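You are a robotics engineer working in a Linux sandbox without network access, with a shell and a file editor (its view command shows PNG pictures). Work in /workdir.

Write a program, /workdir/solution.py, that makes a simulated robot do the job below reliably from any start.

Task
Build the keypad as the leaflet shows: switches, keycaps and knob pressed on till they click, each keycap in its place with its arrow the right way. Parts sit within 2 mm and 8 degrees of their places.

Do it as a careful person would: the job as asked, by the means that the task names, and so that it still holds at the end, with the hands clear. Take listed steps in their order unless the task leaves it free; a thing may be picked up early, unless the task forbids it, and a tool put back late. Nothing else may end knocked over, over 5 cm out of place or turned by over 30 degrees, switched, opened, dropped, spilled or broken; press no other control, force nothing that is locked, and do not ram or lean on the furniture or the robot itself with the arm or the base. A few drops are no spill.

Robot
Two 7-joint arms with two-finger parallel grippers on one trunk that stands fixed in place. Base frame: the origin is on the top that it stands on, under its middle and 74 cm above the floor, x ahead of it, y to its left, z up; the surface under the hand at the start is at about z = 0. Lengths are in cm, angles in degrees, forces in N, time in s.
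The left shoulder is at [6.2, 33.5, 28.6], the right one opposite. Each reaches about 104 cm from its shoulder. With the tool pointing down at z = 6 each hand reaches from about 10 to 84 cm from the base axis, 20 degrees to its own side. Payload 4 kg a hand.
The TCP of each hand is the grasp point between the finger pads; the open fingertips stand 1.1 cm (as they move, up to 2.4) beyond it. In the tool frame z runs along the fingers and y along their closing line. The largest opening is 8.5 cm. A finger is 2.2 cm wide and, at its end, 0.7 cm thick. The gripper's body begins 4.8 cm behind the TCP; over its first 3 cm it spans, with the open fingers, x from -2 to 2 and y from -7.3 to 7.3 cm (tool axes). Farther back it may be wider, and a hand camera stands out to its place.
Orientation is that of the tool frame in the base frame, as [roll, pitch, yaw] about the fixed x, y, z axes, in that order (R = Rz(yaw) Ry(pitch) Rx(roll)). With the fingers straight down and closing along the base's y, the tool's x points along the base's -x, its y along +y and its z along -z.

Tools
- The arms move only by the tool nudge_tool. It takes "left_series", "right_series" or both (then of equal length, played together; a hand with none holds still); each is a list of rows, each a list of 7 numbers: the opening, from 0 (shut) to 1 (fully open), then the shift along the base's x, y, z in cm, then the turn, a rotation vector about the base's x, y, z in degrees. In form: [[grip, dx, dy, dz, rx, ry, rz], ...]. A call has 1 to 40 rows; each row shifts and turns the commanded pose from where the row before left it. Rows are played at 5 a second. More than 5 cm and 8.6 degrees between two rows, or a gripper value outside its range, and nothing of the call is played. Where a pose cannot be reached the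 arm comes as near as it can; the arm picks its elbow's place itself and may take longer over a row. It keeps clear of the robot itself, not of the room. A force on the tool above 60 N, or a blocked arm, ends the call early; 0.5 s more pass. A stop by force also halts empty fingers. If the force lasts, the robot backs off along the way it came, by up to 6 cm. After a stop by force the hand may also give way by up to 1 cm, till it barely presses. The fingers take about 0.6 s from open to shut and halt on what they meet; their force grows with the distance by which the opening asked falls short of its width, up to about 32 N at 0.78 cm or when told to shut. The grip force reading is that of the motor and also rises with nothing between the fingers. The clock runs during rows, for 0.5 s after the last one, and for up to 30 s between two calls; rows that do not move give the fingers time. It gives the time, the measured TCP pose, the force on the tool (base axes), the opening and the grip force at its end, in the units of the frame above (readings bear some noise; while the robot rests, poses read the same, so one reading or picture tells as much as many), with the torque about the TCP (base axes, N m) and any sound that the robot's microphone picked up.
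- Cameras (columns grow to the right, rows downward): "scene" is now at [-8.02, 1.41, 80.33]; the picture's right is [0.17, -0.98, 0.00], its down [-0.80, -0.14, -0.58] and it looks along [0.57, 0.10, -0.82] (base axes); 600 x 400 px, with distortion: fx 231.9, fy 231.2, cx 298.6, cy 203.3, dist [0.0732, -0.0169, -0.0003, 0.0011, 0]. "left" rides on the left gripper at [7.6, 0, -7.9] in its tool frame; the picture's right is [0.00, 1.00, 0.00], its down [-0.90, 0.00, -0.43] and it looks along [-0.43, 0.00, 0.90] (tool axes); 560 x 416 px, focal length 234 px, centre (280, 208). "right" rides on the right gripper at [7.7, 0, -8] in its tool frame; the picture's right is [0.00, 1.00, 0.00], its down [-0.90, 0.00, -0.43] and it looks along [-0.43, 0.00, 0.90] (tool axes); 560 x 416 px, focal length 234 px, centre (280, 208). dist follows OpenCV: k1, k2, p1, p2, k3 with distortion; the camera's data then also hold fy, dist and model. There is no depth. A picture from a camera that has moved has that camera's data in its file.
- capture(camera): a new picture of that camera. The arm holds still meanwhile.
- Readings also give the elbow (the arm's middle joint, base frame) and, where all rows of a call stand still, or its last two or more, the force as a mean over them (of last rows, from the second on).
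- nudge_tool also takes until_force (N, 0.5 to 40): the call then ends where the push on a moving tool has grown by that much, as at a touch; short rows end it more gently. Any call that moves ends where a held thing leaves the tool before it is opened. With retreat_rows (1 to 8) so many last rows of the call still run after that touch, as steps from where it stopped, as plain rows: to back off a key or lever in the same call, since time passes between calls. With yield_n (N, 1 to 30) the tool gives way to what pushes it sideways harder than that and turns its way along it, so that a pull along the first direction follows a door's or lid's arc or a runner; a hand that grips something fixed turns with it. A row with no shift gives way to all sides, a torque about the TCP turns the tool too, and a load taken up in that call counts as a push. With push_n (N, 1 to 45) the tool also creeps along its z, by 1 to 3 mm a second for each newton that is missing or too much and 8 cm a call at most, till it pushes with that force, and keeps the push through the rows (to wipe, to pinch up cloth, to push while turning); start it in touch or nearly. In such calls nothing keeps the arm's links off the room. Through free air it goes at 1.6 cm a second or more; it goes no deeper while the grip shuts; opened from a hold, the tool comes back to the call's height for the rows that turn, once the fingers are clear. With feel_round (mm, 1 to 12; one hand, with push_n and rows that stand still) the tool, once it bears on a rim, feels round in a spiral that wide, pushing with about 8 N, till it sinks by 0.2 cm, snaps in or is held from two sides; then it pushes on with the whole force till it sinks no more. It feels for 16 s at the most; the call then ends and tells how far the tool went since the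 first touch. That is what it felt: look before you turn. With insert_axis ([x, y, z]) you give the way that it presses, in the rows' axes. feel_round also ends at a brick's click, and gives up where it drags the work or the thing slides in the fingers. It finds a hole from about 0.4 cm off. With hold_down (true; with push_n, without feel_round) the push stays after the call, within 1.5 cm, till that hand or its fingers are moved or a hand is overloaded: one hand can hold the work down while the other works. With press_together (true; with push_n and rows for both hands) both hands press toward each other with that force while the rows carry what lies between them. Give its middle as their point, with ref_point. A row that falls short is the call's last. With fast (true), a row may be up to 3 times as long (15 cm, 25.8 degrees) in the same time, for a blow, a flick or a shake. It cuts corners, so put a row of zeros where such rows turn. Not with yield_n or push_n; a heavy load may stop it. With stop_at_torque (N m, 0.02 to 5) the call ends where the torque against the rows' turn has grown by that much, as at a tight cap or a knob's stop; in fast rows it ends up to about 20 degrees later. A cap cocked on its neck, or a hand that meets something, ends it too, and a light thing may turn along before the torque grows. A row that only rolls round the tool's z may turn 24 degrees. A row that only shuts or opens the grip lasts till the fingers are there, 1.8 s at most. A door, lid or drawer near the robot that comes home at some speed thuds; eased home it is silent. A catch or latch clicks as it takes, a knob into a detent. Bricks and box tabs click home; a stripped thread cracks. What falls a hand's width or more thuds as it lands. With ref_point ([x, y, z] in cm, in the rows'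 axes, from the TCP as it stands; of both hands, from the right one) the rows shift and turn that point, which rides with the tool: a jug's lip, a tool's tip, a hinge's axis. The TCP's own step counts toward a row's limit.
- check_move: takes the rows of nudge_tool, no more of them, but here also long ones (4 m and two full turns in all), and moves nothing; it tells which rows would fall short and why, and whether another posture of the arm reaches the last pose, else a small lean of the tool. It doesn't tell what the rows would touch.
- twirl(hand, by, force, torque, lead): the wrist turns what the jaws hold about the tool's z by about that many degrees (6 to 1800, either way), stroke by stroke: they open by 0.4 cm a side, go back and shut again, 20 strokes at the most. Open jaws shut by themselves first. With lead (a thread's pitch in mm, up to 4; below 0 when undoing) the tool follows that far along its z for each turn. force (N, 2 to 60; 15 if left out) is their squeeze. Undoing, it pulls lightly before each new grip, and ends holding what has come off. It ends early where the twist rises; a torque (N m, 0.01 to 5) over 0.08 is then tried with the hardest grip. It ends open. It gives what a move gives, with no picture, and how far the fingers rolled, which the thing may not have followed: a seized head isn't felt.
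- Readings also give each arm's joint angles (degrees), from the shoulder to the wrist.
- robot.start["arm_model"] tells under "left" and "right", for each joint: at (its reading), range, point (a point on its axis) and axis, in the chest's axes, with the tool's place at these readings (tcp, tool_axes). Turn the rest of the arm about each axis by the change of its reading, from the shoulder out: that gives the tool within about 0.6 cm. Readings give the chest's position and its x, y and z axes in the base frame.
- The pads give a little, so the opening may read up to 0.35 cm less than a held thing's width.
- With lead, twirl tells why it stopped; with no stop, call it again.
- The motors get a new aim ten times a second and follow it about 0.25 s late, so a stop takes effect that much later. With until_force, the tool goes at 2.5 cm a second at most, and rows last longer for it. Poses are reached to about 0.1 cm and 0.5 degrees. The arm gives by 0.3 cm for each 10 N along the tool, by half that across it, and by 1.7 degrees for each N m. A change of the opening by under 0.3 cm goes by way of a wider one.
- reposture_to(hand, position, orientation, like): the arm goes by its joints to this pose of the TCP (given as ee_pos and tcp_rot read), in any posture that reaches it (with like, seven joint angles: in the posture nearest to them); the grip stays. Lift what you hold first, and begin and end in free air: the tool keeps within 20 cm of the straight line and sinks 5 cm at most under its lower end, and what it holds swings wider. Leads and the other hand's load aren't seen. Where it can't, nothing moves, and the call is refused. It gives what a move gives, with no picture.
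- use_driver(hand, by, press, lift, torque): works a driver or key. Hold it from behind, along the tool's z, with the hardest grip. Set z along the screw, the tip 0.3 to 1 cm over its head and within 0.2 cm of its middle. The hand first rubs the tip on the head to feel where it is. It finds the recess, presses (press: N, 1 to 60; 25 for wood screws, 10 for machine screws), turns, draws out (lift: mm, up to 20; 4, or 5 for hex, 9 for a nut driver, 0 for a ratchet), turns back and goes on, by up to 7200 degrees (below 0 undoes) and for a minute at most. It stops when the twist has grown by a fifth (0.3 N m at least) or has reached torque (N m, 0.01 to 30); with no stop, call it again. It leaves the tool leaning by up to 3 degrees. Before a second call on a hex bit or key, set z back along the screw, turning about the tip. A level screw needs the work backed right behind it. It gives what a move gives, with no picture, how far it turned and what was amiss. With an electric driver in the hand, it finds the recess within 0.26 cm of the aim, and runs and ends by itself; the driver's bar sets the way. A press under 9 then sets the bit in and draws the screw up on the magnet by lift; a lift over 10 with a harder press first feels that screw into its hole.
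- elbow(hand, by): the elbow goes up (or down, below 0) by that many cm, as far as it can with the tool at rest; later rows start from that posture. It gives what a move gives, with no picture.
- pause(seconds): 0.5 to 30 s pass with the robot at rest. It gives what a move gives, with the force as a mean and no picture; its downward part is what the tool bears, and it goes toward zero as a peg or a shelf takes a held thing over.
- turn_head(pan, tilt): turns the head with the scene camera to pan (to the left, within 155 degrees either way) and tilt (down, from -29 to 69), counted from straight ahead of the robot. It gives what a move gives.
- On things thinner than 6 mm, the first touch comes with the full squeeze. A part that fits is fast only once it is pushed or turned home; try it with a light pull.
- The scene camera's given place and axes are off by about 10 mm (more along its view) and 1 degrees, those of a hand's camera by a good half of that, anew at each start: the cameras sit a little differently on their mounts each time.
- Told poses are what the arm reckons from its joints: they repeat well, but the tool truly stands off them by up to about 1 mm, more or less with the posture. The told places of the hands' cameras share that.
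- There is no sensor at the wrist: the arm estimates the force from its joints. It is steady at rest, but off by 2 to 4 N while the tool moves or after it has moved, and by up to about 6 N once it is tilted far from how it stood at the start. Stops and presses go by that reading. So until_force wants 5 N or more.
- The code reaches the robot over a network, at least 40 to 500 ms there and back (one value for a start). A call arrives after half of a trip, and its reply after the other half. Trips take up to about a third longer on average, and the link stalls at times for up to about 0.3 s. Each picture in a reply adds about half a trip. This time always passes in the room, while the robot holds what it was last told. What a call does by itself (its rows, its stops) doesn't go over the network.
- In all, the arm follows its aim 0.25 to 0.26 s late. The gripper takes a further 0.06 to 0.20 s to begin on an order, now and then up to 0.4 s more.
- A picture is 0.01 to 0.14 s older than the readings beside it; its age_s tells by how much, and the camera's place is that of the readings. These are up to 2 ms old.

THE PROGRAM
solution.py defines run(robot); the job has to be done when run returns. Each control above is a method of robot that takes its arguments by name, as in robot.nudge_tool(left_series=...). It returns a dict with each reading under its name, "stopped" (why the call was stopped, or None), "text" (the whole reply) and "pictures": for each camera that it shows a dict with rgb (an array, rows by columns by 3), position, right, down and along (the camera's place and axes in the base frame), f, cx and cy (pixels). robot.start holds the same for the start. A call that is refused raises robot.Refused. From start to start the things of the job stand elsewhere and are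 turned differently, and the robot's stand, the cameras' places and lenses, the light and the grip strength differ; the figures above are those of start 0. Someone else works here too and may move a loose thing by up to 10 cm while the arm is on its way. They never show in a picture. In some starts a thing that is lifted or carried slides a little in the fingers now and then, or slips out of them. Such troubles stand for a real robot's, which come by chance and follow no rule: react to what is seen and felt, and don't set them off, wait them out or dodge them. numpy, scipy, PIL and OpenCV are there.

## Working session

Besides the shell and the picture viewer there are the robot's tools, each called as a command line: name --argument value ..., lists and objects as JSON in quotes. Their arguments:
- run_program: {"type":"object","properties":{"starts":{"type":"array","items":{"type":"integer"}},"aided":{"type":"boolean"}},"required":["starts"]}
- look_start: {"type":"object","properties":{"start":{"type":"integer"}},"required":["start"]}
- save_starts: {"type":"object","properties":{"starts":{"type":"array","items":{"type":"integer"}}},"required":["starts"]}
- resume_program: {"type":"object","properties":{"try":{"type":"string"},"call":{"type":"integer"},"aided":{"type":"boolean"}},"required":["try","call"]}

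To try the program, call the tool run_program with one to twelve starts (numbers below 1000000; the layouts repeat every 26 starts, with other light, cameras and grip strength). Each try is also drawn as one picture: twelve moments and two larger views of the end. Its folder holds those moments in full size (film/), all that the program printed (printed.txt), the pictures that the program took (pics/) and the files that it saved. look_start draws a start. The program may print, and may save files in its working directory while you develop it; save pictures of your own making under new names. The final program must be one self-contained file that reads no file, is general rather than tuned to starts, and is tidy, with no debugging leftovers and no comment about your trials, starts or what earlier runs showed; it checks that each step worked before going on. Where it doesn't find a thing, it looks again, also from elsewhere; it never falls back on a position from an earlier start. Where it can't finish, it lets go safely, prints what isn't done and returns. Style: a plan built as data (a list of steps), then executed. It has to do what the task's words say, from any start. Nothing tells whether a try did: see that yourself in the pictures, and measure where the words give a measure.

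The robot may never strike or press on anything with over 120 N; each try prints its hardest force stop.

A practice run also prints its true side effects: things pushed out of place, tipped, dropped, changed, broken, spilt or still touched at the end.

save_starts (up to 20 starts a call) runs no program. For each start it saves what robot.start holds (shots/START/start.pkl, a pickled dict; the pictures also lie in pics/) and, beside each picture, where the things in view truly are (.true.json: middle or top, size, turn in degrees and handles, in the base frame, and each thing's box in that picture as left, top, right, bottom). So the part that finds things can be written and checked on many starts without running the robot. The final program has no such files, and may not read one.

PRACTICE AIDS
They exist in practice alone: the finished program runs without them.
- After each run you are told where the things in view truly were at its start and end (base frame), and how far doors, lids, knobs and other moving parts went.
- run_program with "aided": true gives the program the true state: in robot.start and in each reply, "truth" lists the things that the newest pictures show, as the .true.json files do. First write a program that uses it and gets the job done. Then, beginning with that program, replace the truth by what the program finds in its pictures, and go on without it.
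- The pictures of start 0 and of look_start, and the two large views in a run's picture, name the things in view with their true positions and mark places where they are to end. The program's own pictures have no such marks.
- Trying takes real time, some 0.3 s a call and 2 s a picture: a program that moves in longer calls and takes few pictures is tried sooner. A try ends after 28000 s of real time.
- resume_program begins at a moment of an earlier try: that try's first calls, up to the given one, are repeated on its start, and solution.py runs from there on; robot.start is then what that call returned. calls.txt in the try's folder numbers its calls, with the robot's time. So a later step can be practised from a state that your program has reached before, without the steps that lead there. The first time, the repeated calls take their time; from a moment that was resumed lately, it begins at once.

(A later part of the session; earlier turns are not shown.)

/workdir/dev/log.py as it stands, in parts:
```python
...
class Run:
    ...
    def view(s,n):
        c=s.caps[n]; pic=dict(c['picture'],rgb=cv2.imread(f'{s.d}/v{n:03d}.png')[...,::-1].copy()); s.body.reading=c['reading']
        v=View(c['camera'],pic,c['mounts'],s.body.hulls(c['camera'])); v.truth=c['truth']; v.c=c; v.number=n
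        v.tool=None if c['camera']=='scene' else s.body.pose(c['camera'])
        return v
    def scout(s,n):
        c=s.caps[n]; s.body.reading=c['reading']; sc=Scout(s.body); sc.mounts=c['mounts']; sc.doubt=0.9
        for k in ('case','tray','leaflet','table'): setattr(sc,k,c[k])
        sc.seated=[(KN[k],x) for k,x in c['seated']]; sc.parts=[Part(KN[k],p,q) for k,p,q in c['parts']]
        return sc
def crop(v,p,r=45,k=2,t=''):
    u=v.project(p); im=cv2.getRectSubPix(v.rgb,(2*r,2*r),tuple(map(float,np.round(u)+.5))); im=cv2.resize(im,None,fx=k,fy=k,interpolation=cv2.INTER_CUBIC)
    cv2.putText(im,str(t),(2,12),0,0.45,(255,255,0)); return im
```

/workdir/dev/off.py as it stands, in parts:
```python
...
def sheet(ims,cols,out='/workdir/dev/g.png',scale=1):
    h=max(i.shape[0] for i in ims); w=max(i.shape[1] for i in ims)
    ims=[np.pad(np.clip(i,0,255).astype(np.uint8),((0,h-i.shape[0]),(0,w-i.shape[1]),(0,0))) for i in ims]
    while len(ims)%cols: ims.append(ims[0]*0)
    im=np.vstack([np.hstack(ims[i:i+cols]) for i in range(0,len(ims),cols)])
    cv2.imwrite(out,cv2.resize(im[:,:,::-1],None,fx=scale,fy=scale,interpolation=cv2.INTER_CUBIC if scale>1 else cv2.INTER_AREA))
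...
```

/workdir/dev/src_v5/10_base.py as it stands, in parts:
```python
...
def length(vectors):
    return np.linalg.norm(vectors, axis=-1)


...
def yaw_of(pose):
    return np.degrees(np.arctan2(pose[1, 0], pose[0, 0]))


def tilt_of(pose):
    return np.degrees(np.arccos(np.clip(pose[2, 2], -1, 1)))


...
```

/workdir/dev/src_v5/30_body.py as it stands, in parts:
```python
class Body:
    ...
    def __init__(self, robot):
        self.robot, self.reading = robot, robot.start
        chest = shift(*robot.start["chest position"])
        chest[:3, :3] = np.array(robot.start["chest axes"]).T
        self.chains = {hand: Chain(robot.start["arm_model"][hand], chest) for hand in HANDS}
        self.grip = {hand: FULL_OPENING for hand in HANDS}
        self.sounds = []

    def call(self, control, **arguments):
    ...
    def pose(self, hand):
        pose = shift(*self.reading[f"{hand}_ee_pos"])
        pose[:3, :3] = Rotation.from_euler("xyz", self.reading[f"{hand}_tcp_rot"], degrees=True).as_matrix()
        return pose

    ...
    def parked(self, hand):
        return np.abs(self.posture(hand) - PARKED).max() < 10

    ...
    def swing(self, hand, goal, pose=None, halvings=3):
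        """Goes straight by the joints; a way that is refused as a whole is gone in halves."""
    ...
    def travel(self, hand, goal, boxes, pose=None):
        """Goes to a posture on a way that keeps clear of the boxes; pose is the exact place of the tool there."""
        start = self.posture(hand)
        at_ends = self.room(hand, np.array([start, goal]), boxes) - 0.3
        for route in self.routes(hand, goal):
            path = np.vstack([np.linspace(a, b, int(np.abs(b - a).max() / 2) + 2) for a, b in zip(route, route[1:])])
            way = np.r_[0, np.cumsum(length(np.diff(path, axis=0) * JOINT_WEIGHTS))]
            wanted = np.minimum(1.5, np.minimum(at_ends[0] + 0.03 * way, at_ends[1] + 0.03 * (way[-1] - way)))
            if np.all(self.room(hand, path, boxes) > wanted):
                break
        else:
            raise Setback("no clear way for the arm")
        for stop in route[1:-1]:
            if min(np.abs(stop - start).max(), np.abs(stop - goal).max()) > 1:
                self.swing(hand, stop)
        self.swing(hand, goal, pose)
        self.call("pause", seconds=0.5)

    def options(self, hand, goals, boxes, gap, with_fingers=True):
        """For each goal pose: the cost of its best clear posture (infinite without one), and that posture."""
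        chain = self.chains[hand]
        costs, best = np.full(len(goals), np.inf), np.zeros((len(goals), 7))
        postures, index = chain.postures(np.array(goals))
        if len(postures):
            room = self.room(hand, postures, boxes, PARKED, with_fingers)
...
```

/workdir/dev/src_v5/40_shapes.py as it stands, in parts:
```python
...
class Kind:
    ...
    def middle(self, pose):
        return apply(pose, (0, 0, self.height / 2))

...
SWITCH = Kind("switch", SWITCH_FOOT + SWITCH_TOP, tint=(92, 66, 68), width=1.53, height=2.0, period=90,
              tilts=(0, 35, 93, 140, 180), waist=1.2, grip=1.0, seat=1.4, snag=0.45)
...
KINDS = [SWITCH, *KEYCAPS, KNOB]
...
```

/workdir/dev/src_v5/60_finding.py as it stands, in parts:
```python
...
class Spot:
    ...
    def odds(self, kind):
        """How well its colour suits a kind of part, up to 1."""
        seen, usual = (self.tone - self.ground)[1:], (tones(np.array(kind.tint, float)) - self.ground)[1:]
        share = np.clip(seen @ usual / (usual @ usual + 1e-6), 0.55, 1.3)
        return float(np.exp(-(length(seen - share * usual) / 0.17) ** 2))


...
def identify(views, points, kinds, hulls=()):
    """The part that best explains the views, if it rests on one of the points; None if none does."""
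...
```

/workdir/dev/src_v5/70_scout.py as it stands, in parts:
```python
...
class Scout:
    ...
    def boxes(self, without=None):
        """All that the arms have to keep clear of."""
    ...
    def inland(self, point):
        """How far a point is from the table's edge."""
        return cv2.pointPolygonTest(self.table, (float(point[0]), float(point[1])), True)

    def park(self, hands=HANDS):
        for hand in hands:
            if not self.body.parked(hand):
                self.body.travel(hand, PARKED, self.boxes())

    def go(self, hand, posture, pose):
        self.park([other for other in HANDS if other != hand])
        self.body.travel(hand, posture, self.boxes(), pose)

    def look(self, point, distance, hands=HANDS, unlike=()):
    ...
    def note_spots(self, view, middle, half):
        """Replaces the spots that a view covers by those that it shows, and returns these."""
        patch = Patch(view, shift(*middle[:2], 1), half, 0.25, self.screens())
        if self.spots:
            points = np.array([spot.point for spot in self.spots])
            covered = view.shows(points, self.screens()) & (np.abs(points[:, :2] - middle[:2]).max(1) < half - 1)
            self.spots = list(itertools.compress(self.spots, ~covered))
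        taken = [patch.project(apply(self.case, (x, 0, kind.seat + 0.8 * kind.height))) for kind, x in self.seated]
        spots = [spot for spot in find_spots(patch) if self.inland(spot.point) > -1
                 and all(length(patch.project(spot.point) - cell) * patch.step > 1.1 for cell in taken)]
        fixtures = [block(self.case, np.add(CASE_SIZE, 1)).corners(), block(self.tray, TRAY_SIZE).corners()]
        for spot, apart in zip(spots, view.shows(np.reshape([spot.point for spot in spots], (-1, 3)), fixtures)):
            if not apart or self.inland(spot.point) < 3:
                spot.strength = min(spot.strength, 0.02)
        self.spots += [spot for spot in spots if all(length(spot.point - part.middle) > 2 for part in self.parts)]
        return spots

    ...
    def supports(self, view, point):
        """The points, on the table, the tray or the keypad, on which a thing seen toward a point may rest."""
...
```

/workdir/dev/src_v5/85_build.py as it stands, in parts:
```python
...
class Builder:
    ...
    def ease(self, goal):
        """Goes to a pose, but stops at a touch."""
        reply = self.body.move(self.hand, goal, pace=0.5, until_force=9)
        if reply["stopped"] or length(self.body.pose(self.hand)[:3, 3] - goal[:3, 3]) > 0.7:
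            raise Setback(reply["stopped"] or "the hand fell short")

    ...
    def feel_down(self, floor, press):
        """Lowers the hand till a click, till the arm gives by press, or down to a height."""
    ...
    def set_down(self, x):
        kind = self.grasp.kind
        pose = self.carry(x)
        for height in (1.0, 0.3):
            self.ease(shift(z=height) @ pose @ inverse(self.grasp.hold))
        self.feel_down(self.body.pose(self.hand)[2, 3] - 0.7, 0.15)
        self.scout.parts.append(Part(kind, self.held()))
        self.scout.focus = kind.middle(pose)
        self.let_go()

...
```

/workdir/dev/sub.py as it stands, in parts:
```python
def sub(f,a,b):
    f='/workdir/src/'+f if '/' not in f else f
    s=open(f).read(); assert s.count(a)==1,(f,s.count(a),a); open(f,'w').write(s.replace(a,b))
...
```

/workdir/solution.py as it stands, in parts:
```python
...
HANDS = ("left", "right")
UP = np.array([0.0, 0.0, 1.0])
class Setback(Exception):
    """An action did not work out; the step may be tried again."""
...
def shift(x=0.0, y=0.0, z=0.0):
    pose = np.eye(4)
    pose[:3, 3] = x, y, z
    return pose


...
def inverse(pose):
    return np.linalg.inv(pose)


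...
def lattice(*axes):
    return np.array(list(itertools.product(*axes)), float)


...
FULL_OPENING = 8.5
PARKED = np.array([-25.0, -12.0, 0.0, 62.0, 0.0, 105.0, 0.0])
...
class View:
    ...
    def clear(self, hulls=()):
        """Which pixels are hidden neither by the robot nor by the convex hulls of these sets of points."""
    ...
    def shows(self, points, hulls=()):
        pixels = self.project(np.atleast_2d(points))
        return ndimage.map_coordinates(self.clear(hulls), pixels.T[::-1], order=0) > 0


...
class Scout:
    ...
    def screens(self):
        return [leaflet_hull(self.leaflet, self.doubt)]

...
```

```bash
cd /workdir && cat dev/log.py dev/clean.py dev/hook.py dev/sub.py dev/stress.py; grep -n "v10[0-9]" runs/023_start116/log.txt | head -40
```

```text
exec(open('/workdir/dev/off.py').read())
KN={k.name:k for k in KINDS}
class Run:
    def __init__(s,d):
        s.d=d if d.startswith('/') else glob.glob(f'/workdir/runs/{d}')[0]; s.caps=pickle.load(open(s.d+'/caps.pkl','rb')); s.start=int(s.d.split('start')[1]); s.body=Body(Fake(s.start))
    def view(s,n):
        c=s.caps[n]; pic=dict(c['picture'],rgb=cv2.imread(f'{s.d}/v{n:03d}.png')[...,::-1].copy()); s.body.reading=c['reading']
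        v=View(c['camera'],pic,c['mounts'],s.body.hulls(c['camera'])); v.truth=c['truth']; v.c=c; v.number=n
        v.tool=None if c['camera']=='scene' else s.body.pose(c['camera'])
        return v
    def scout(s,n):
        c=s.caps[n]; s.body.reading=c['reading']; sc=Scout(s.body); sc.mounts=c['mounts']; sc.doubt=0.9
        for k in ('case','tray','leaflet','table'): setattr(sc,k,c[k])
        sc.seated=[(KN[k],x) for k,x in c['seated']]; sc.parts=[Part(KN[k],p,q) for k,p,q in c['parts']]
        return sc
def crop(v,p,r=45,k=2,t=''):
    u=v.project(p); im=cv2.getRectSubPix(v.rgb,(2*r,2*r),tuple(map(float,np.round(u)+.5))); im=cv2.resize(im,None,fx=k,fy=k,interpolation=cv2.INTER_CUBIC)
    cv2.putText(im,str(t),(2,12),0,0.45,(255,255,0)); return im
exec(open('/workdir/dev/log.py').read())
def pic(f,mounts,opening=8.5):
    """View from a clean run's picture"""
    p=json.load(open(f[:-4]+'.json')); p['rgb']=cv2.imread(f)[...,::-1].copy(); cam=f[:-4].split('_')[-1]
    v=View(cam,p,mounts,[b.corners() for b in MAST]); v.name=f.split('/')[-1][:-4]
    if cam!='scene':
        v.tool=v.told@inverse(CAMERA_MOUNT); v.hulls=v.hulls+[apply(v.tool,h) for h in finger_hulls(opening)]
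    return v
def pics(d,cam='*'): return sorted(glob.glob(f'/workdir/runs/{d}/pics/*_{cam}.png'),key=lambda f:int(f.split('/')[-1].split('_')[0]))
def calib(d,case,verbose=False):
    m=nomounts()
    for hand in HANDS:
        S=[]
        for f in pics(d,hand)[3:8]:
            v=pic(f,m)
            if not S:
                sc=Scout(None); sc.mounts=m; sc.case=case; sc.fathom(v)
            score,c=find_flat(v,alone(CASE)+[(SHAFT,shift(SHAFT_AT))],CASE_SIZE,case)
            S.append((v,*sight_holes(v,c))); m[hand],case,e=solve_mount(S,c)
            if verbose: print(v.name,round(score,2),c[:2,3],round(yaw_of(c)),'->',case[:2,3],round(yaw_of(case),1),round(e,2),m[hand][:3,3],Rotation.from_matrix(m[hand][:3,:3]).as_rotvec(degrees=True))
    return m,case


# ================= dev only
import pickle as _pk, time as _tm, traceback as _tb
np.set_printoptions(precision=2, suppress=True, linewidth=200)
_LOG = open('log.txt', 'w'); _CAPS = []; _B = []
def _log(*a):
    print(f"[{_B[0].body.reading['t']:.0f} c{_N[0]}]" if _B else '', *a, file=_LOG, flush=True)
_LIMIT = [2200]; _N = [0]; _TRUTH = [[]]
def _wrapm(cls, name, after=None, before=None):
    f = getattr(cls, name)
    def g(self, *a, **k):
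        if before: before(self, *a, **k)
        try: r = f(self, *a, **k)
        except Setback as e:
            _log('  !', name, str(e)[:150]); raise
        except (ValueError, cv2.error):
            _log('  !!', name, _tb.format_exc()[-700:]); raise
        if after: after(self, r, *a, **k)
        return r
    setattr(cls, name, g)
_wrapm(Builder, '__init__', lambda s, r, *a: _B.append(s))
def _call(s, r, control, **k):
    _N[0] += 1
    if s.reading['t'] > _LIMIT[0]: raise RuntimeError('dev time limit')
    if control == 'capture': _TRUTH[0] = r.get('truth', [])
    if r.get('stopped') or r.get('heard'): _log('   ', control, 'stopped', str(r.get('stopped'))[:140], 'heard', r.get('heard'))
    if control == 'check_move' and 'fall short' in r['text']: _log('   check', r['text'][:400])
_wrapm(Body, 'call', _call)
def _cap(s, v, camera):
    n = len(_CAPS); b = _B[0]
    cv2.imwrite(f'v{n:03d}.png', np.asarray(v.picture['rgb'], np.uint8)[..., ::-1])
    g = b.grasp
    _CAPS.append(dict(camera=camera, picture={k: x for k, x in v.picture.items() if k != 'rgb'}, truth=_TRUTH[0],
                      reading={k: x for k, x in s.body.reading.items() if k not in ('pictures', 'truth')}, mounts=dict(s.mounts),
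                      case=s.case, tray=s.tray, leaflet=s.leaflet, table=s.table, seated=[(k.name, x) for k, x in s.seated], call=_N[0],
                      parts=[(p.kind.name, p.pose, p.score) for p in s.parts], held=g and (g.kind.name, g.hold.copy(), g.work),
                      who=[f.name for f in _tb.extract_stack() if f.name not in ('g', '_cap')][-3:]))
    _pk.dump(_CAPS, open('caps.pkl', 'wb')); v.number = n
_wrapm(Scout, 'capture', _cap)
def _true(kind, p):
    c = [x for x in _TRUTH[0] if kind.name in x['name'] and 'centre' in x]
    if not c: return ''
    x = min(c, key=lambda x: length(np.subtract(x['centre'], p)))
    return f"true-est {np.subtract(x['centre'], p)} yaw {x.get('yaw')} tilt {x.get('tilt')}"
def _pp(p): return f"{p.kind.name[:6]} {p.middle} y{yaw_of(p.pose):.0f} t{tilt_of(p.pose):.0f} s{p.score:.2f} " + _true(p.kind, p.middle)
_wrapm(Scout, 'inspect', lambda s, r, point, kind, th: _log(f' inspect v{len(_CAPS)-1}', point, [_pp(p) for p in r]))
_wrapm(Scout, 'pinpoint', lambda s, r, v, kind, pose, reach: _log(f'  pinpoint v{v.number}', _CAPS[-1]['who'][-1], r and (r.middle - kind.middle(pose)) @ v.pose[:3, :3], _pp(r) if r else 'NONE ' + _true(kind, kind.middle(pose))))
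_wrapm(Scout, 'follow_case', lambda s, r, *a: _log('  case', r, s.case[:3, 3], round(yaw_of(s.case), 2), [(x['centre'], x['yaw']) for x in _TRUTH[0] if 'case' in x['name']]))
for _n in ('survey', 'calibrate', 'measure', 'find_case', 'overlook', 'look_round', 'sweep', 'review'):
    _wrapm(Scout, _n, lambda s, r, *a, _n=_n: _log(_n, f'v{len(_CAPS)-1}', s.case[:2, 3], len(s.spots), f'cpu {_tm.process_time():.0f}'))
_wrapm(Builder, 'mount', None, lambda s, kind, x: _log('MOUNT', kind.name, x, f'cpu {_tm.process_time():.0f}'))
_wrapm(Builder, 'pick', lambda s, r, *a: _log('  picked', s.hand, 'work', s.grasp.work, 'tilt', round(180 - tilt_of(s.body.pose(s.hand))), round(180 - tilt_of(s.grasp.hold)), 'op', s.body.opening(s.hand), s.grasp.kind.middle(s.grasp.hold)))
def _rel(s):
    p = inverse(s.scout.case) @ (s.held() if s.grasp else s.body.pose(s.hand) @ shift(z=2.38))
    return f"{p[:3, 3]} y{yaw_of(p):.1f} t{tilt_of(p):.1f} F{s.body.reading[s.hand + '_contact_force']}"
_wrapm(Builder, 'feel_down', lambda s, r, *a: _log('  felt', r, _rel(s), s.body.sounds[-2:]), lambda s, *a: _log('  feel', _rel(s)))
_slide = slide
def slide(*a):
    r = _slide(*a); s = _B[0]
    k = s.grasp.kind; m = k.middle(s.held()); c = [x for x in _TRUTH[0] if k.name in x['name'] and 'centre' in x]
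    x = c and min(c, key=lambda x: length(np.subtract(x['centre'], m)))
    _log(f'  hold v{a[0].number} v{len(_CAPS)-1} slid {r:.2f}', *(('true', np.subtract(x['centre'], m) @ s.body.pose(s.hand)[:3, :3], 'tilt', x.get('tilt')) if x else ()))
    return r
_wrapm(Builder, 'lower')
_wrapm(Builder, 'let_go', None, lambda s: _log('  let go', _rel(s)))
_wrapm(Builder, 'recover', None, lambda s: _log('RECOVER', s.holding()))
_run = run
def run(robot):
    t0 = _tm.time()
    try: _run(robot)
    except Exception: print(_tb.format_exc()[-900:])
    print(f"t {_B[0].body.reading['t']:.0f} real {_tm.time() - t0:.0f} pics {len(_CAPS)}")
def sub(f,a,b):
    f='/workdir/src/'+f if '/' not in f else f
    s=open(f).read(); assert s.count(a)==1,(f,s.count(a),a); open(f,'w').write(s.replace(a,b))
def between(f,a,z,b):
    """replace from a up to (not including) z"""
    f='/workdir/src/'+f if '/' not in f else f
    s=open(f).read(); assert s.count(a)==1,(f,s.count(a),a); i=s.index(a); j=len(s) if z is None else s.index(z,i+1)
    open(f,'w').write(s[:i]+b+s[j:])

# ---- practice harness: lets go of parts in mid-carry
_LIMIT[0]=3000
_rg=np.random.default_rng(); _carry=Builder.carry; _done=set(); _travel=Body.travel; _swing=Body.swing; _ARM=[0]
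def _c(self,x):
    key=(self.grasp.kind.name,x); _ARM[0]=0
    if key not in _done and x!=0:
        _done.add(key); _ARM[0]=_rg.random()<(0.4 if self.grasp.kind is SWITCH else 0.55 if self.grasp.kind in KEYCAPS else 0.9)
    return _carry(self,x)
Builder.carry=_c
def _t(self,hand,goal,boxes,pose=None):
    if not _ARM[0] or hand!=_B[0].hand or _B[0].grasp is None: return _travel(self,hand,goal,boxes,pose)
    _ARM[0]=0; stops=[self.posture(hand)]
    Body.swing=lambda s,h,g,*a: stops.append(g)
    try: _travel(self,hand,goal,boxes,pose)
    finally: Body.swing=_swing
    path=np.vstack([np.linspace(a,b,20) for a,b in zip(stops,stops[1:])]); P=self.chains[hand].forward(path)[0][:,:3,3]
    way=np.r_[0,np.cumsum(length(np.diff(P,axis=0)))]; s=max(0,_rg.uniform(0,way[-1])-9); i=int(np.searchsorted(way,s))
    for g in stops[1:i//20+1]+[path[i]]:
        if np.abs(g-self.posture(hand)).max()>1: self.swing(hand,g)
    Q=np.array([np.interp(way[i]+3*np.arange(4),way,c) for c in P.T]).T; op=(_B[0].grasp.width+1.2)/8.5
    self.call('nudge_tool',**{hand+'_series':[[g,*d.tolist(),0,0,0] for g,d in zip((0,op,op),np.diff(Q,axis=0))]+[[op,0,0,0,0,0,0]]*3+[[0,0,0,0,0,0,0]]*4})
    raise Setback(f'LET GO at {Q[2].round(0)}')
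Body.travel=_t
def _run(robot):
    b=Builder(robot); lost=set()
    for step in make_plan(b):
        step.attempts=min(step.attempts,5)
        if step.action==b.mount and step.arguments[1] in lost: continue
        if not perform(b,step):
            print('FAILED',step.name); _log('FAILED',step.name); lost.add(step.arguments[1] if step.action==b.mount else 0)
            with suppress(Setback): b.recover()
117:[1200 c519] look_round v100 [52.86 -3.39] 57 cpu 236
118:[1200 c519] sweep v100 [52.86 -3.39] 57 cpu 236
119:[1217 c525]  inspect v102 [ 61.62 -23.17   1.  ] []
120:[1257 c531]  inspect v104 [ 54.62 -19.17   1.  ] []
121:[1294 c537]  inspect v106 [ 35.  -10.5   1. ] []
122:[1324 c548]  inspect v108 [-8.    5.75  1.  ] []
```

```bash
cd /workdir && sed -n 822,845p runs/023_start111/calls.txt | cut -c1-260
```

```text
822 1779.2 s capture
823 1781.4 s nudge_tool
824 1782.6 s nudge_tool
825 1783.7 s nudge_tool
826 1784.9 s nudge_tool
827 1785.0 s capture
828 1786.3 s nudge_tool
829 1787.5 s nudge_tool
830 1789.2 s reposture_to
831 1796.3 s reposture_to
832 1797.3 s reposture_to
833 1798.5 s pause
834 1800.5 s nudge_tool
835 1801.7 s nudge_tool
836 1803.6 s nudge_tool
837 1810.5 s reposture_to
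838 1811.7 s pause
839 1813.7 s nudge_tool
840 1814.9 s nudge_tool
841 1816.7 s nudge_tool
842 1818.5 s reposture_to
843 1819.6 s pause
844 1821.6 s nudge_tool
845 1822.8 s nudge_tool
```

```bash
cd /workdir && grep -n "c8[2-4][0-9]\]" runs/023_start111/log.txt | cut -c1-300 | head -40; sed -n 70,135p runs/023_start116/log.txt | cut -c1-220
```

```text
188:[1779 c822]   pinpoint v136 pick [ 0.05 -0.08  0.05] orange [54.41 -9.14  0.6 ] y-158 t180 s0.90 
189:[1788 c829]   picked right work 14 tilt 60 120 op 2.05 [-0.55  0.    2.37]
190:[1802 c835]     nudge_tool stopped stopped in row 2 (right hand): the force on the tool changed by as much as was asked; the commanded pose now lies on the row's line, as far  heard None
191:[1802 c835]   ! mount stopped in row 2 (right hand): the force on the tool changed by as much as was asked; the commanded pose now lies on the row's line, as far along as t
192:[1802 c835] RECOVER True
193:[1815 c840]     nudge_tool stopped stopped in row 2 (right hand): the force on the tool changed by as much as was asked; the commanded pose now lies on the row's line, as far  heard None
194:[1815 c840]   ! recover stopped in row 2 (right hand): the force on the tool changed by as much as was asked; the commanded pose now lies on the row's line, as far along as t
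195:[1815 c840] RECOVER True
196:[1823 c845]     nudge_tool stopped stopped in row 2 (right hand): the force on the tool changed by as much as was asked; the commanded pose now lies on the row's line, as far  heard None
197:[1823 c845]   ! recover stopped in row 2 (right hand): the force on the tool changed by as much as was asked; the commanded pose now lies on the row's line, as far along as t
198:[1823 c845] FAILED orange keycap onto switch 3
199:[1823 c845] RECOVER True
[696 c303]   felt None [-1.17 -0.02  1.4 ] y-179.8 t0.1 F[-2.9, -1.7, 5.4] ['snap']
[696 c303]   let go [-1.17 -0.02  1.4 ] y-179.8 t0.1 F[-2.9, -1.7, 5.4]
[701 c306] MOUNT switch 1.3499999999999996 cpu 138
[712 c313]  inspect v58 [ 75.92 -15.78   1.  ] ['switch [ 76.25 -15.6    1.  ] y-3 t0 s0.98 true-est [0.05 0.   0.  ] yaw -93.0 tilt 0']
[726 c318]   pinpoint v59 pick [-0.01  0.    0.  ] switch [ 76.25 -15.59   1.  ] y-3 t0 s0.95 true-est [ 0.05 -0.01  0.  ] yaw -93.0 tilt 0
[735 c325]   picked right work 0 tilt 15 15 op 1.52 [-0.84  0.    2.46]
[740 c327]   ! mount LET GO at [ 70. -13.  10.]
[740 c327] RECOVER False
[742 c329] MOUNT switch 1.3499999999999996 cpu 141
[753 c335]  inspect v62 [ 66.97 -11.13   1.  ] []
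[771 c341]  inspect v64 [ 64.93 -17.82   0.77] ['switch [ 64.95 -17.86   0.77] y-44 t93 s0.96 true-est [0.05 0.06 0.03] yaw -134.0 tilt 92']
[799 c346]   pinpoint v65 pick [ 0.01 -0.02 -0.04] switch [ 64.92 -17.83   0.77] y-43 t93 s0.92 true-est [0.08 0.03 0.03] yaw -134.0 tilt 92
[808 c353]   picked right work 7 tilt 33 60 op 1.55 [-0.19  0.    2.52]
[810 c354]   ! call reposture_to was refused: it found no way there; nothing moved
[822 c360]   feel [1.66 9.32 0.35] y-45.1 t0.5 F[-0.7, 0.1, -1.3]
[826 c365]   felt None [ 1.61  9.29 -0.07] y-45.1 t0.6 F[-0.2, 0.7, 2.5] []
[826 c365]   let go [ 1.61  9.29 -0.07] y-45.1 t0.6 F[-0.2, 0.7, 2.5]
[844 c374]  inspect v68 [ 48.98 -11.97   0.93] ['switch [ 48.93 -11.91   1.  ] y31 t0 s0.95 true-est [-0.03  0.01  0.  ] yaw -149.0 tilt 0']
[856 c379]   pinpoint v69 pick [-0.01  0.02  0.01] switch [ 48.94 -11.93   1.  ] y32 t0 s0.93 true-est [-0.04  0.03  0.  ] yaw -149.0 tilt 0
[866 c386]   picked right work 0 tilt 0 0 op 1.52 [0.04 0.   2.39]
[870 c389]   hold v70 v71 slid 0.04 true [ 0.04  0.04 -0.01] tilt 1
[870 c389]   case True [52.86 -3.39  0.  ] 165.59 [([52.8, -3.4, 1.9], 166.0)]
[874 c392]   feel [ 1.35 -0.02  2.01] y-90.3 t0.1 F[0.1, 0.5, -1.1]
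[878 c395]     nudge_tool stopped None heard snap
[878 c395]   felt None [ 1.33 -0.02  1.38] y-90.3 t0.1 F[-1.0, -1.3, 5.8] ['snap']
[878 c395]   let go [ 1.33 -0.02  1.38] y-90.3 t0.1 F[-1.0, -1.3, 5.8]
[883 c398] MOUNT switch 3.8499999999999996 cpu 179
[886 c401] look_round v72 [52.86 -3.39] 46 cpu 179
[896 c406] overlook v73 [52.86 -3.39] 36 cpu 180
[913 c415]  inspect v75 [64.25 -6.    1.  ] []
[958 c423]  inspect v77 [24.25 27.5   1.  ] ['purple [24.37 28.08  0.6 ] y20 t0 s0.96 true-est [-0.07 -0.08  0.  ] yaw 20.0 tilt 0']
[974 c429]  inspect v79 [30.75 36.    1.  ] []
[994 c435]  inspect v81 [22.  33.5  1. ] []
[1012 c441]  inspect v83 [13.  30.5  1. ] []
[1029 c447]  inspect v85 [12.75 12.25  1.  ] []
[1062 c455]  inspect v87 [5.  4.5 1. ] []
[1089 c464]  inspect v89 [ 4.75 -3.5   1.  ] []
[1116 c473] look_round v90 [52.86 -3.39] 57 cpu 234
[1132 c479] look_round v91 [52.86 -3.39] 57 cpu 234
[1137 c483] look_round v92 [52.86 -3.39] 50 cpu 234
[1143 c486] look_round v93 [52.86 -3.39] 53 cpu 235
[1161 c495] look_round v94 [52.86 -3.39] 53 cpu 235
[1169 c498] look_round v95 [52.86 -3.39] 59 cpu 235
[1176 c502] look_round v96 [52.86 -3.39] 60 cpu 236
[1181 c506] look_round v97 [52.86 -3.39] 63 cpu 236
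[1186 c509] look_round v98 [52.86 -3.39] 63 cpu 236
[1195 c515] look_round v99 [52.86 -3.39] 59 cpu 236
[1200 c519] look_round v100 [52.86 -3.39] 57 cpu 236
[1200 c519] sweep v100 [52.86 -3.39] 57 cpu 236
[1217 c525]  inspect v102 [ 61.62 -23.17   1.  ] []
[1257 c531]  inspect v104 [ 54.62 -19.17   1.  ] []
[1294 c537]  inspect v106 [ 35.  -10.5   1. ] []
[1324 c548]  inspect v108 [-8.    5.75  1.  ] []
[1343 c556]  inspect v110 [ 3.5  13.25  1.  ] []
[1370 c567]  inspect v112 [11.25 30.    1.  ] []
[1393 c578]  inspect v114 [3.5 5.  1. ] []
[1435 c590]  inspect v116 [ 3.25 -7.75  1.  ] []
[1435 c590]   ! mount no switch was found
[1435 c590] RECOVER False
[1437 c592] MOUNT switch 3.8499999999999996 cpu 304
[1461 c601]  inspect v118 [-13.    12.25   1.  ] []
[1461 c601] look_round v118 [52.86 -3.39] 50 cpu 327
[1461 c601]   ! inspect no camera gets there
[1461 c601]   ! overlook no clear way for the arm
[1461 c601]   ! mount no clear way for the arm
[1461 c601] RECOVER False
```

```bash
cd /workdir && sed -n 1,70p runs/023_start116/log.txt | grep -E "LET GO|MOUNT|inspect" | cut -c1-200; cat > dev/t60.py <<'E'
exec(open('/workdir/dev/clean.py').read())
r=Run('023_start116')
ims=[]
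for n in (103,104,101,102):
    v=r.view(n)
    print([(t['name'],t.get('centre'),t.get('yaw'),t.get('tilt')) for t in v.truth if 'switch' in t['name'] or 'tray' in t['name']])
    ims.append(crop(v,np.array([54.5,-19.3,.9]),60,3,n))
sheet(ims,4)
E
python dev/t60.py; grep -n "def sheet" -A8 dev/off.py
```

```text
[190 c70] MOUNT switch -8.65 cpu 27
[201 c76]  inspect v20 [ 61.67 -23.22   1.  ] ['switch [ 63.1  -21.73   1.8 ] y46 t0 s0.90 true-est [-0.    0.03 -0.  ] yaw 135.0 tilt 0']
[234 c90]   ! mount LET GO at [ 63. -16.  10.]
[237 c92] MOUNT switch -8.65 cpu 42
[247 c98]  inspect v24 [ 62.7 -12.8   1. ] ['switch [ 62.66 -15.27   0.77] y9 t93 s0.88 true-est [ 0.04 -0.03  0.03] yaw 99.0 tilt 92']
[313 c127]  inspect v28 [ 49.06 -11.92   0.78] ['switch [ 49.08 -12.02   0.77] y102 t93 s0.97 true-est [0.02 0.02 0.03] yaw -168.0 tilt 92']
[383 c160]  inspect v32 [ 48.96 -12.03   0.95] ['switch [ 48.97 -11.94   1.  ] y1 t0 s0.97 true-est [0.03 0.04 0.  ] yaw 1.0 tilt 0']
[436 c184] MOUNT switch -6.15 cpu 76
[448 c190]  inspect v37 [ 57.18 -21.72   1.8 ] ['switch [ 57.18 -21.72   1.8 ] y45 t0 s0.98 true-est [ 0.02  0.02 -0.  ] yaw 135.0 tilt 0']
[493 c214] MOUNT switch -3.6500000000000004 cpu 88
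[505 c220]  inspect v42 [ 66.3  -10.07   1.  ] ['switch [ 66.26 -10.09   1.  ] y32 t0 s0.98 true-est [ 0.04 -0.01  0.  ] yaw 31.0 tilt 0']
[552 c244] MOUNT switch -1.1500000000000004 cpu 104
[567 c251]  inspect v47 [ 58.31 -27.09   1.  ] ['switch [ 58.3 -27.1   1. ] y76 t0 s0.94 true-est [0. 0. 0.] yaw 76.0 tilt 0']
[604 c266]   ! mount LET GO at [ 56. -18.  10.]
[606 c268] MOUNT switch -1.1500000000000004 cpu 117
[616 c274]  inspect v51 [ 55.92 -14.53   1.  ] []
[644 c281]  inspect v53 [ 61.68 -38.47   1.  ] ['switch [ 61.73 -38.75   1.  ] y26 t0 s0.97 true-est [-0.03 -0.05  0.  ] yaw -154.0 tilt 0']
[('key switch', [54.5, -19.3, 0.9], -125.0, 144)]
[('key switch', [51.5, -3.0, 2.4], -104.0, 0), ('key switch', [56.4, -4.3, 2.4], 76.0, 0), ('key switch', [54.0, -3.6, 2.4], 165.0, 0), ('key switch', [54.5, -19.3, 0.9], -125.0, 144), ('key switch', [58.8, -4.9, 2.4], -105.0, 0)]
[('key switch', [51.5, -3.0, 2.4], -104.0, 0), ('key switch', [56.4, -4.3, 2.4], 76.0, 0), ('key switch', [54.0, -3.6, 2.4], 165.0, 0), ('key switch', [54.5, -19.3, 0.9], -125.0, 144)]
[('key switch', [54.5, -19.3, 0.9], -125.0, 144)]
22:def sheet(ims,cols,out='/workdir/dev/g.png',scale=1):
23-    h=max(i.shape[0] for i in ims); w=max(i.shape[1] for i in ims)
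24-    ims=[np.pad(np.clip(i,0,255).astype(np.uint8),((0,h-i.shape[0]),(0,w-i.shape[1]),(0,0))) for i in ims]
25-    while len(ims)%cols: ims.append(ims[0]*0)
26-    im=np.vstack([np.hstack(ims[i:i+cols]) for i in range(0,len(ims),cols)])
27-    cv2.imwrite(out,cv2.resize(im[:,:,::-1],None,fx=scale,fy=scale,interpolation=cv2.INTER_CUBIC if scale>1 else cv2.INTER_AREA))
28-I4=np.eye(4)
29-import os
30-if os.path.exists('/workdir/dev/mounts.pkl'): MOUNTS=pickle.load(open('/workdir/dev/mounts.pkl','rb'))
```

View /workdir/dev/g.png

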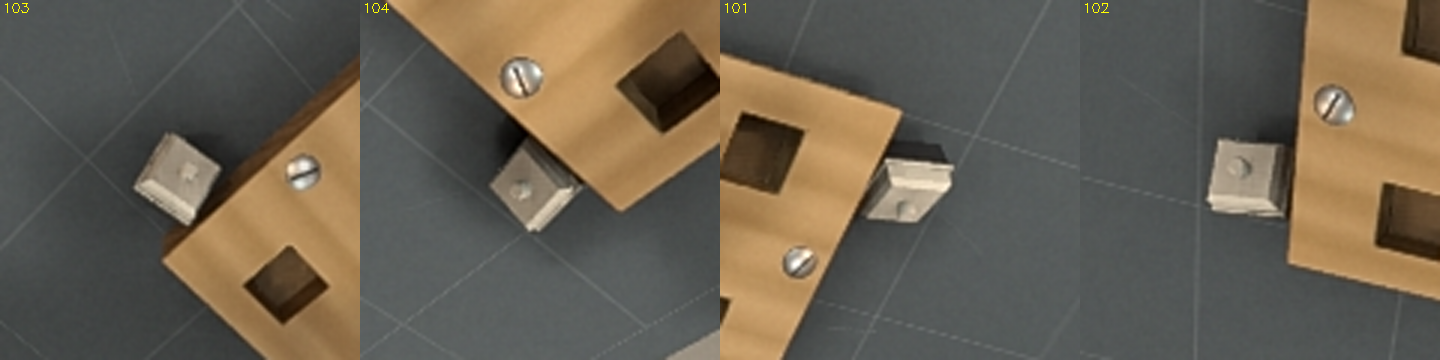

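```bash
cd /workdir && cat dev/t57.py; cat > dev/t61.py <<'E'
exec(open('/workdir/dev/clean.py').read())
r=Run('023_start116')
sc=r.scout(104); a,b=r.view(103),r.view(104)
_r=rating
def rating(p,k,pose):
    s=_r(p,k,pose); print(k.name,k.middle(pose),round(yaw_of(pose)),round(tilt_of(pose)),round(s,2)); return s
pt=np.array([54.62,-19.17,1.])
spots=sc.note_spots(b,pt,20)
for s in spots:
    if length(s.point-pt)<3:
        print(s.point,s.strength,[ (k.name,round(s.odds(k),2)) for k in KINDS])
        sup=list(sc.supports(b,s.point)); print(sup)
        print(identify([b,a],sup,[SWITCH]))
E
python dev/t61.py
```

```text
exec(open('/workdir/dev/clean.py').read())
import re
jobs=[('022_start69',a,b) for a,b in [(1,2),(9,10)]+list(itertools.combinations((5,6,7,8),2))+list(itertools.combinations((13,14,15,16),2))]
for d in sorted(glob.glob('runs/0[12][067]_start*')):
    if not os.path.exists(d+'/log.txt'): continue
    m=re.search(r"inspect v(\d+) [^\n]*\['knob",open(d+'/log.txt').read())
    if m: jobs.append((d[5:],int(m.group(1))-1,int(m.group(1))))
_P=Part; L=[]
def Part(*a): p=_P(*a); L.append(p); return p
for d,a,b in jobs[int(sys.argv[1])::2]:
    R=Run(d); V=[R.view(b),R.view(a)]; x=thing(V[0],'knob')[0]; L.clear(); t=time.time()
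    r=identify(V,[np.array(x['centre'])*(1-UP)+(.3,.2,0)],[KNOB,SWITCH,KEYCAPS[2]])
    print(d,a,b,x.get('tilt'),'|',r and (round(tilt_of(r.pose)),r.pose[:2,2].round(1),'%.2f'%length(r.middle-x['centre'])),' '.join(f"{p.kind.name[:2]}{tilt_of(p.pose):.0f}:{p.score:.2f}" for p in sorted(L,key=lambda p:-p.score)),'%.1fs'%(time.time()-t))
[ 54.37 -21.42   1.  ] 0.02 [('switch', 0.16), ('blue keycap', 0.0), ('green keycap', 0.0), ('orange keycap', 0.41), ('purple keycap', 0.0), ('teal keycap', 0.0), ('red keycap', 0.03), ('knob', 0.91)]
[array([ 54.37, -21.42,   0.  ]), array([ 54.948, -21.268,   0.8  ]), array([ 55.527, -21.116,   1.6  ])]
switch [ 55.264 -21.161   1.241] -136 180 0.39
switch [ 55.249 -21.145   1.257] -139 166 0.46
switch [ 54.59  -21.125   0.924] 54 0 0.4
switch [ 54.7   -21.239   0.917] 54 13 0.39
switch [ 54.632 -21.109   0.97 ] 44 0 0.39
switch [ 54.7   -21.161   0.922] 43 9 0.38
switch [ 54.36  -21.291   1.095] 45 33 0.45
switch [ 54.526 -21.679   0.866] 44 93 0.53
switch [ 54.578 -21.502   0.668] 59 111 0.52
switch [ 55.252 -21.417   1.192] 47 136 0.41
switch [ 54.376 -21.291   1.104] 45 35 0.46
switch [ 54.991 -21.276   0.982] 42 131 0.46
None
[ 55.12 -18.42   1.  ] 0.022843923 [('switch', 0.76), ('blue keycap', 0.0), ('green keycap', 0.01), ('orange keycap', 0.0), ('purple keycap', 0.09), ('teal keycap', 0.0), ('red keycap', 0.0), ('knob', 0.08)]
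[array([ 55.12, -18.42,   0.  ])]
switch [ 54.446 -19.354   0.937] 56 140 0.74
switch [ 54.546 -19.24    0.963] -125 180 0.65
switch [ 54.535 -19.258   0.963] -126 174 0.66
switch [ 54.528 -19.192   1.064] -126 180 0.66
switch [ 54.552 -19.255   1.031] -123 163 0.67
switch [ 54.452 -19.361   0.94 ] 55 139 0.74
switch [ 53.833 -18.827   0.652] -40 93 0.51
switch [ 53.943 -18.871   0.857] -59 106 0.53
None
```

```bash
cd /workdir && cat > dev/p6.py <<'E'
exec(open('/workdir/dev/sub.py').read())
sub('85_build.py','''        for height in (1.0, 0.3):
            self.ease(shift(z=height) @ pose @ inverse(self.grasp.hold))
        self.feel_down(self.body.pose(self.hand)[2, 3] - 0.7, 0.15)
''','''        tool = pose @ inverse(self.grasp.hold)
        self.ease(shift(z=1.2) @ tool)
        with suppress(Setback):
            self.ease(shift(z=0.3) @ tool)
            self.feel_down(tool[2, 3] - 0.4, 0.15)
''')
sub('30_body.py','''        self.grip = {hand: FULL_OPENING for hand in HANDS}
''','''        self.grip = {hand: FULL_OPENING for hand in HANDS}
        self.trail = {hand: [] for hand in HANDS}
''')
sub('30_body.py','''        self.swing(hand, goal, pose)
        self.call("pause", seconds=0.5)
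''','''        self.swing(hand, goal, pose)
        self.trail[hand] = route[:-1]
        self.call("pause", seconds=0.5)

    def retrace(self, hand):
        """Goes back the way that the arm last came."""
        while self.trail[hand]:
            self.swing(hand, self.trail[hand].pop())
''')
sub('70_scout.py','''            if not self.body.parked(hand):
                self.body.travel(hand, PARKED, self.boxes())
''','''            if not self.body.parked(hand):
                try:
                    self.body.travel(hand, PARKED, self.boxes())
                except Setback:
                    self.body.retrace(hand)
                    self.body.travel(hand, PARKED, self.boxes())
''')
sub('30_body.py','''            raise Setback("no clear way for the arm")
''','''            raise Setback("no clear way for the arm")
        self.trail[hand] = []
''')
sub('70_scout.py','''if self.inland(spot.point) > -1
''','''if self.inland(spot.point) > -1 and spot.point[0] > 0
''')
E
python dev/p6.py && sh dev/build.sh && python -c "import ast;ast.parse(open('solution.py').read())" && cat dev/off.py | head -22; cat dev/two.sh; ls runs | sed 's/_start.*//' | uniq -c | tail -12
```

```text
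1705 solution.py
import glob,pickle,sys,time
for f in sorted(glob.glob('/workdir/src/*.py')): exec(compile(open(f).read(),f,'exec'))
np.set_printoptions(precision=3,suppress=True,linewidth=170)
cv2.setNumThreads(1)
RUNS={int(d.split('start')[1]):d for d in glob.glob('/workdir/runs/01[123]_start*')}
def nomounts(): return {c:np.eye(4) for c in ('left','right','scene')}
BODIES={}
class Fake:
    def __init__(s,n): s.start=pickle.load(open(f'/workdir/shots/{n%26}/start.pkl','rb'))
def body_of(f):
    n=int(f.split('start')[1].split('/')[0])
    if n not in BODIES: BODIES[n]=Body(Fake(n))
    return BODIES[n]
def load(f,mounts):
    r,l=pickle.load(open(f,'rb')); cam=list(r['pictures'])[0]
    b=body_of(f); b.reading=l; v=View(cam,r['pictures'][cam],mounts,b.hulls(cam)); v.tool=None if cam=='scene' else b.pose(cam); v.truth=r.get('truth',[]); v.reading=l; v.file=f
    return v
def views(s,tag,mounts): return [load(f,mounts) for f in sorted(glob.glob(f'{RUNS[s]}/cap*_{tag}.pkl'))]
def thing(v,name): return [x for x in v.truth if name in x['name']]
def tpose(x,z=0): return flat(x['centre'][0],x['centre'][1],x['yaw'],z)
def wrap(a,p=360): return (a+p/2)%p-p/2
def sheet(ims,cols,out='/workdir/dev/g.png',scale=1):
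export OMP_NUM_THREADS=1 OPENBLAS_NUM_THREADS=1
f=$1; shift
python $f 0 "$@" > /tmp/a.txt 2>&1 & python $f 1 "$@" > /tmp/b.txt 2>&1; wait; cat /tmp/a.txt /tmp/b.txt
      4 011
     11 012
     11 013
      3 014
      1 015
      8 016
     12 017
      1 019
     12 020
     12 021
      1 022
     12 023
```

```bash
cd /workdir && cat > dev/t62.py <<'E'
exec(open('/workdir/dev/clean.py').read())
import re
jobs=[]
for d in sorted(glob.glob('runs/023_start*')):
    for m in re.finditer(r"inspect v(\d+) \[([^\]]*)\]",open(d+'/log.txt').read()):
        jobs.append((d[5:],int(m.group(1)),np.array(m.group(2).split(),float)))
_P=Part; L=[]
def Part(*a): p=_P(*a); L.append(p); return p
R=None
for d,n,pt in jobs[int(sys.argv[1])::2]:
    if R is None or not R.d.endswith(d): R=Run(d)
    sc=R.scout(n); a,b=R.view(n-1),R.view(n)
    if a.camera!=b.camera or 'inspect' not in b.c['who']: continue
    T=[t for v in (a,b) for t in v.truth if 'centre' in t and any(w in t['name'] for w in ('key switch','keycap','knob'))]
    for s in sc.note_spots(b,pt,20):
        around=s.point+lattice((-.9,.9),(-.9,.9),[0]); V=[v for v in (b,a) if v.shows(around).all()]
        if length(s.point-pt)<6 and len(V)==2:
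            sup=[p for p in sc.supports(b,s.point) if abs(p[2])<1e-6]
            if not sup: continue
            L.clear(); identify(V,[sup[0]*(1-UP)],[SWITCH],sc.screens())
            U=[p for p in L if tilt_of(p.pose)>120]
            if U:
                p=max(U,key=lambda p:p.score)
                if p.score>0.5 and p.score>=max(q.score for q in L):
                    t=min(T,key=lambda t:length(p.middle-t['centre']),default=None)
                    print(d,n,p.middle.round(1),'t%.0f'%tilt_of(p.pose),'%.2f'%p.score,'floor',sup[0][2],t and (t['name'],t.get('tilt'),'%.2f'%length(p.middle-t['centre'])),flush=True)
E
cp -r src dev/src_v6; (nohup sh dev/two.sh dev/t62.py > /tmp/t62.txt 2>&1 &); grep -c "dev only" solution.py
```

```text
0
```

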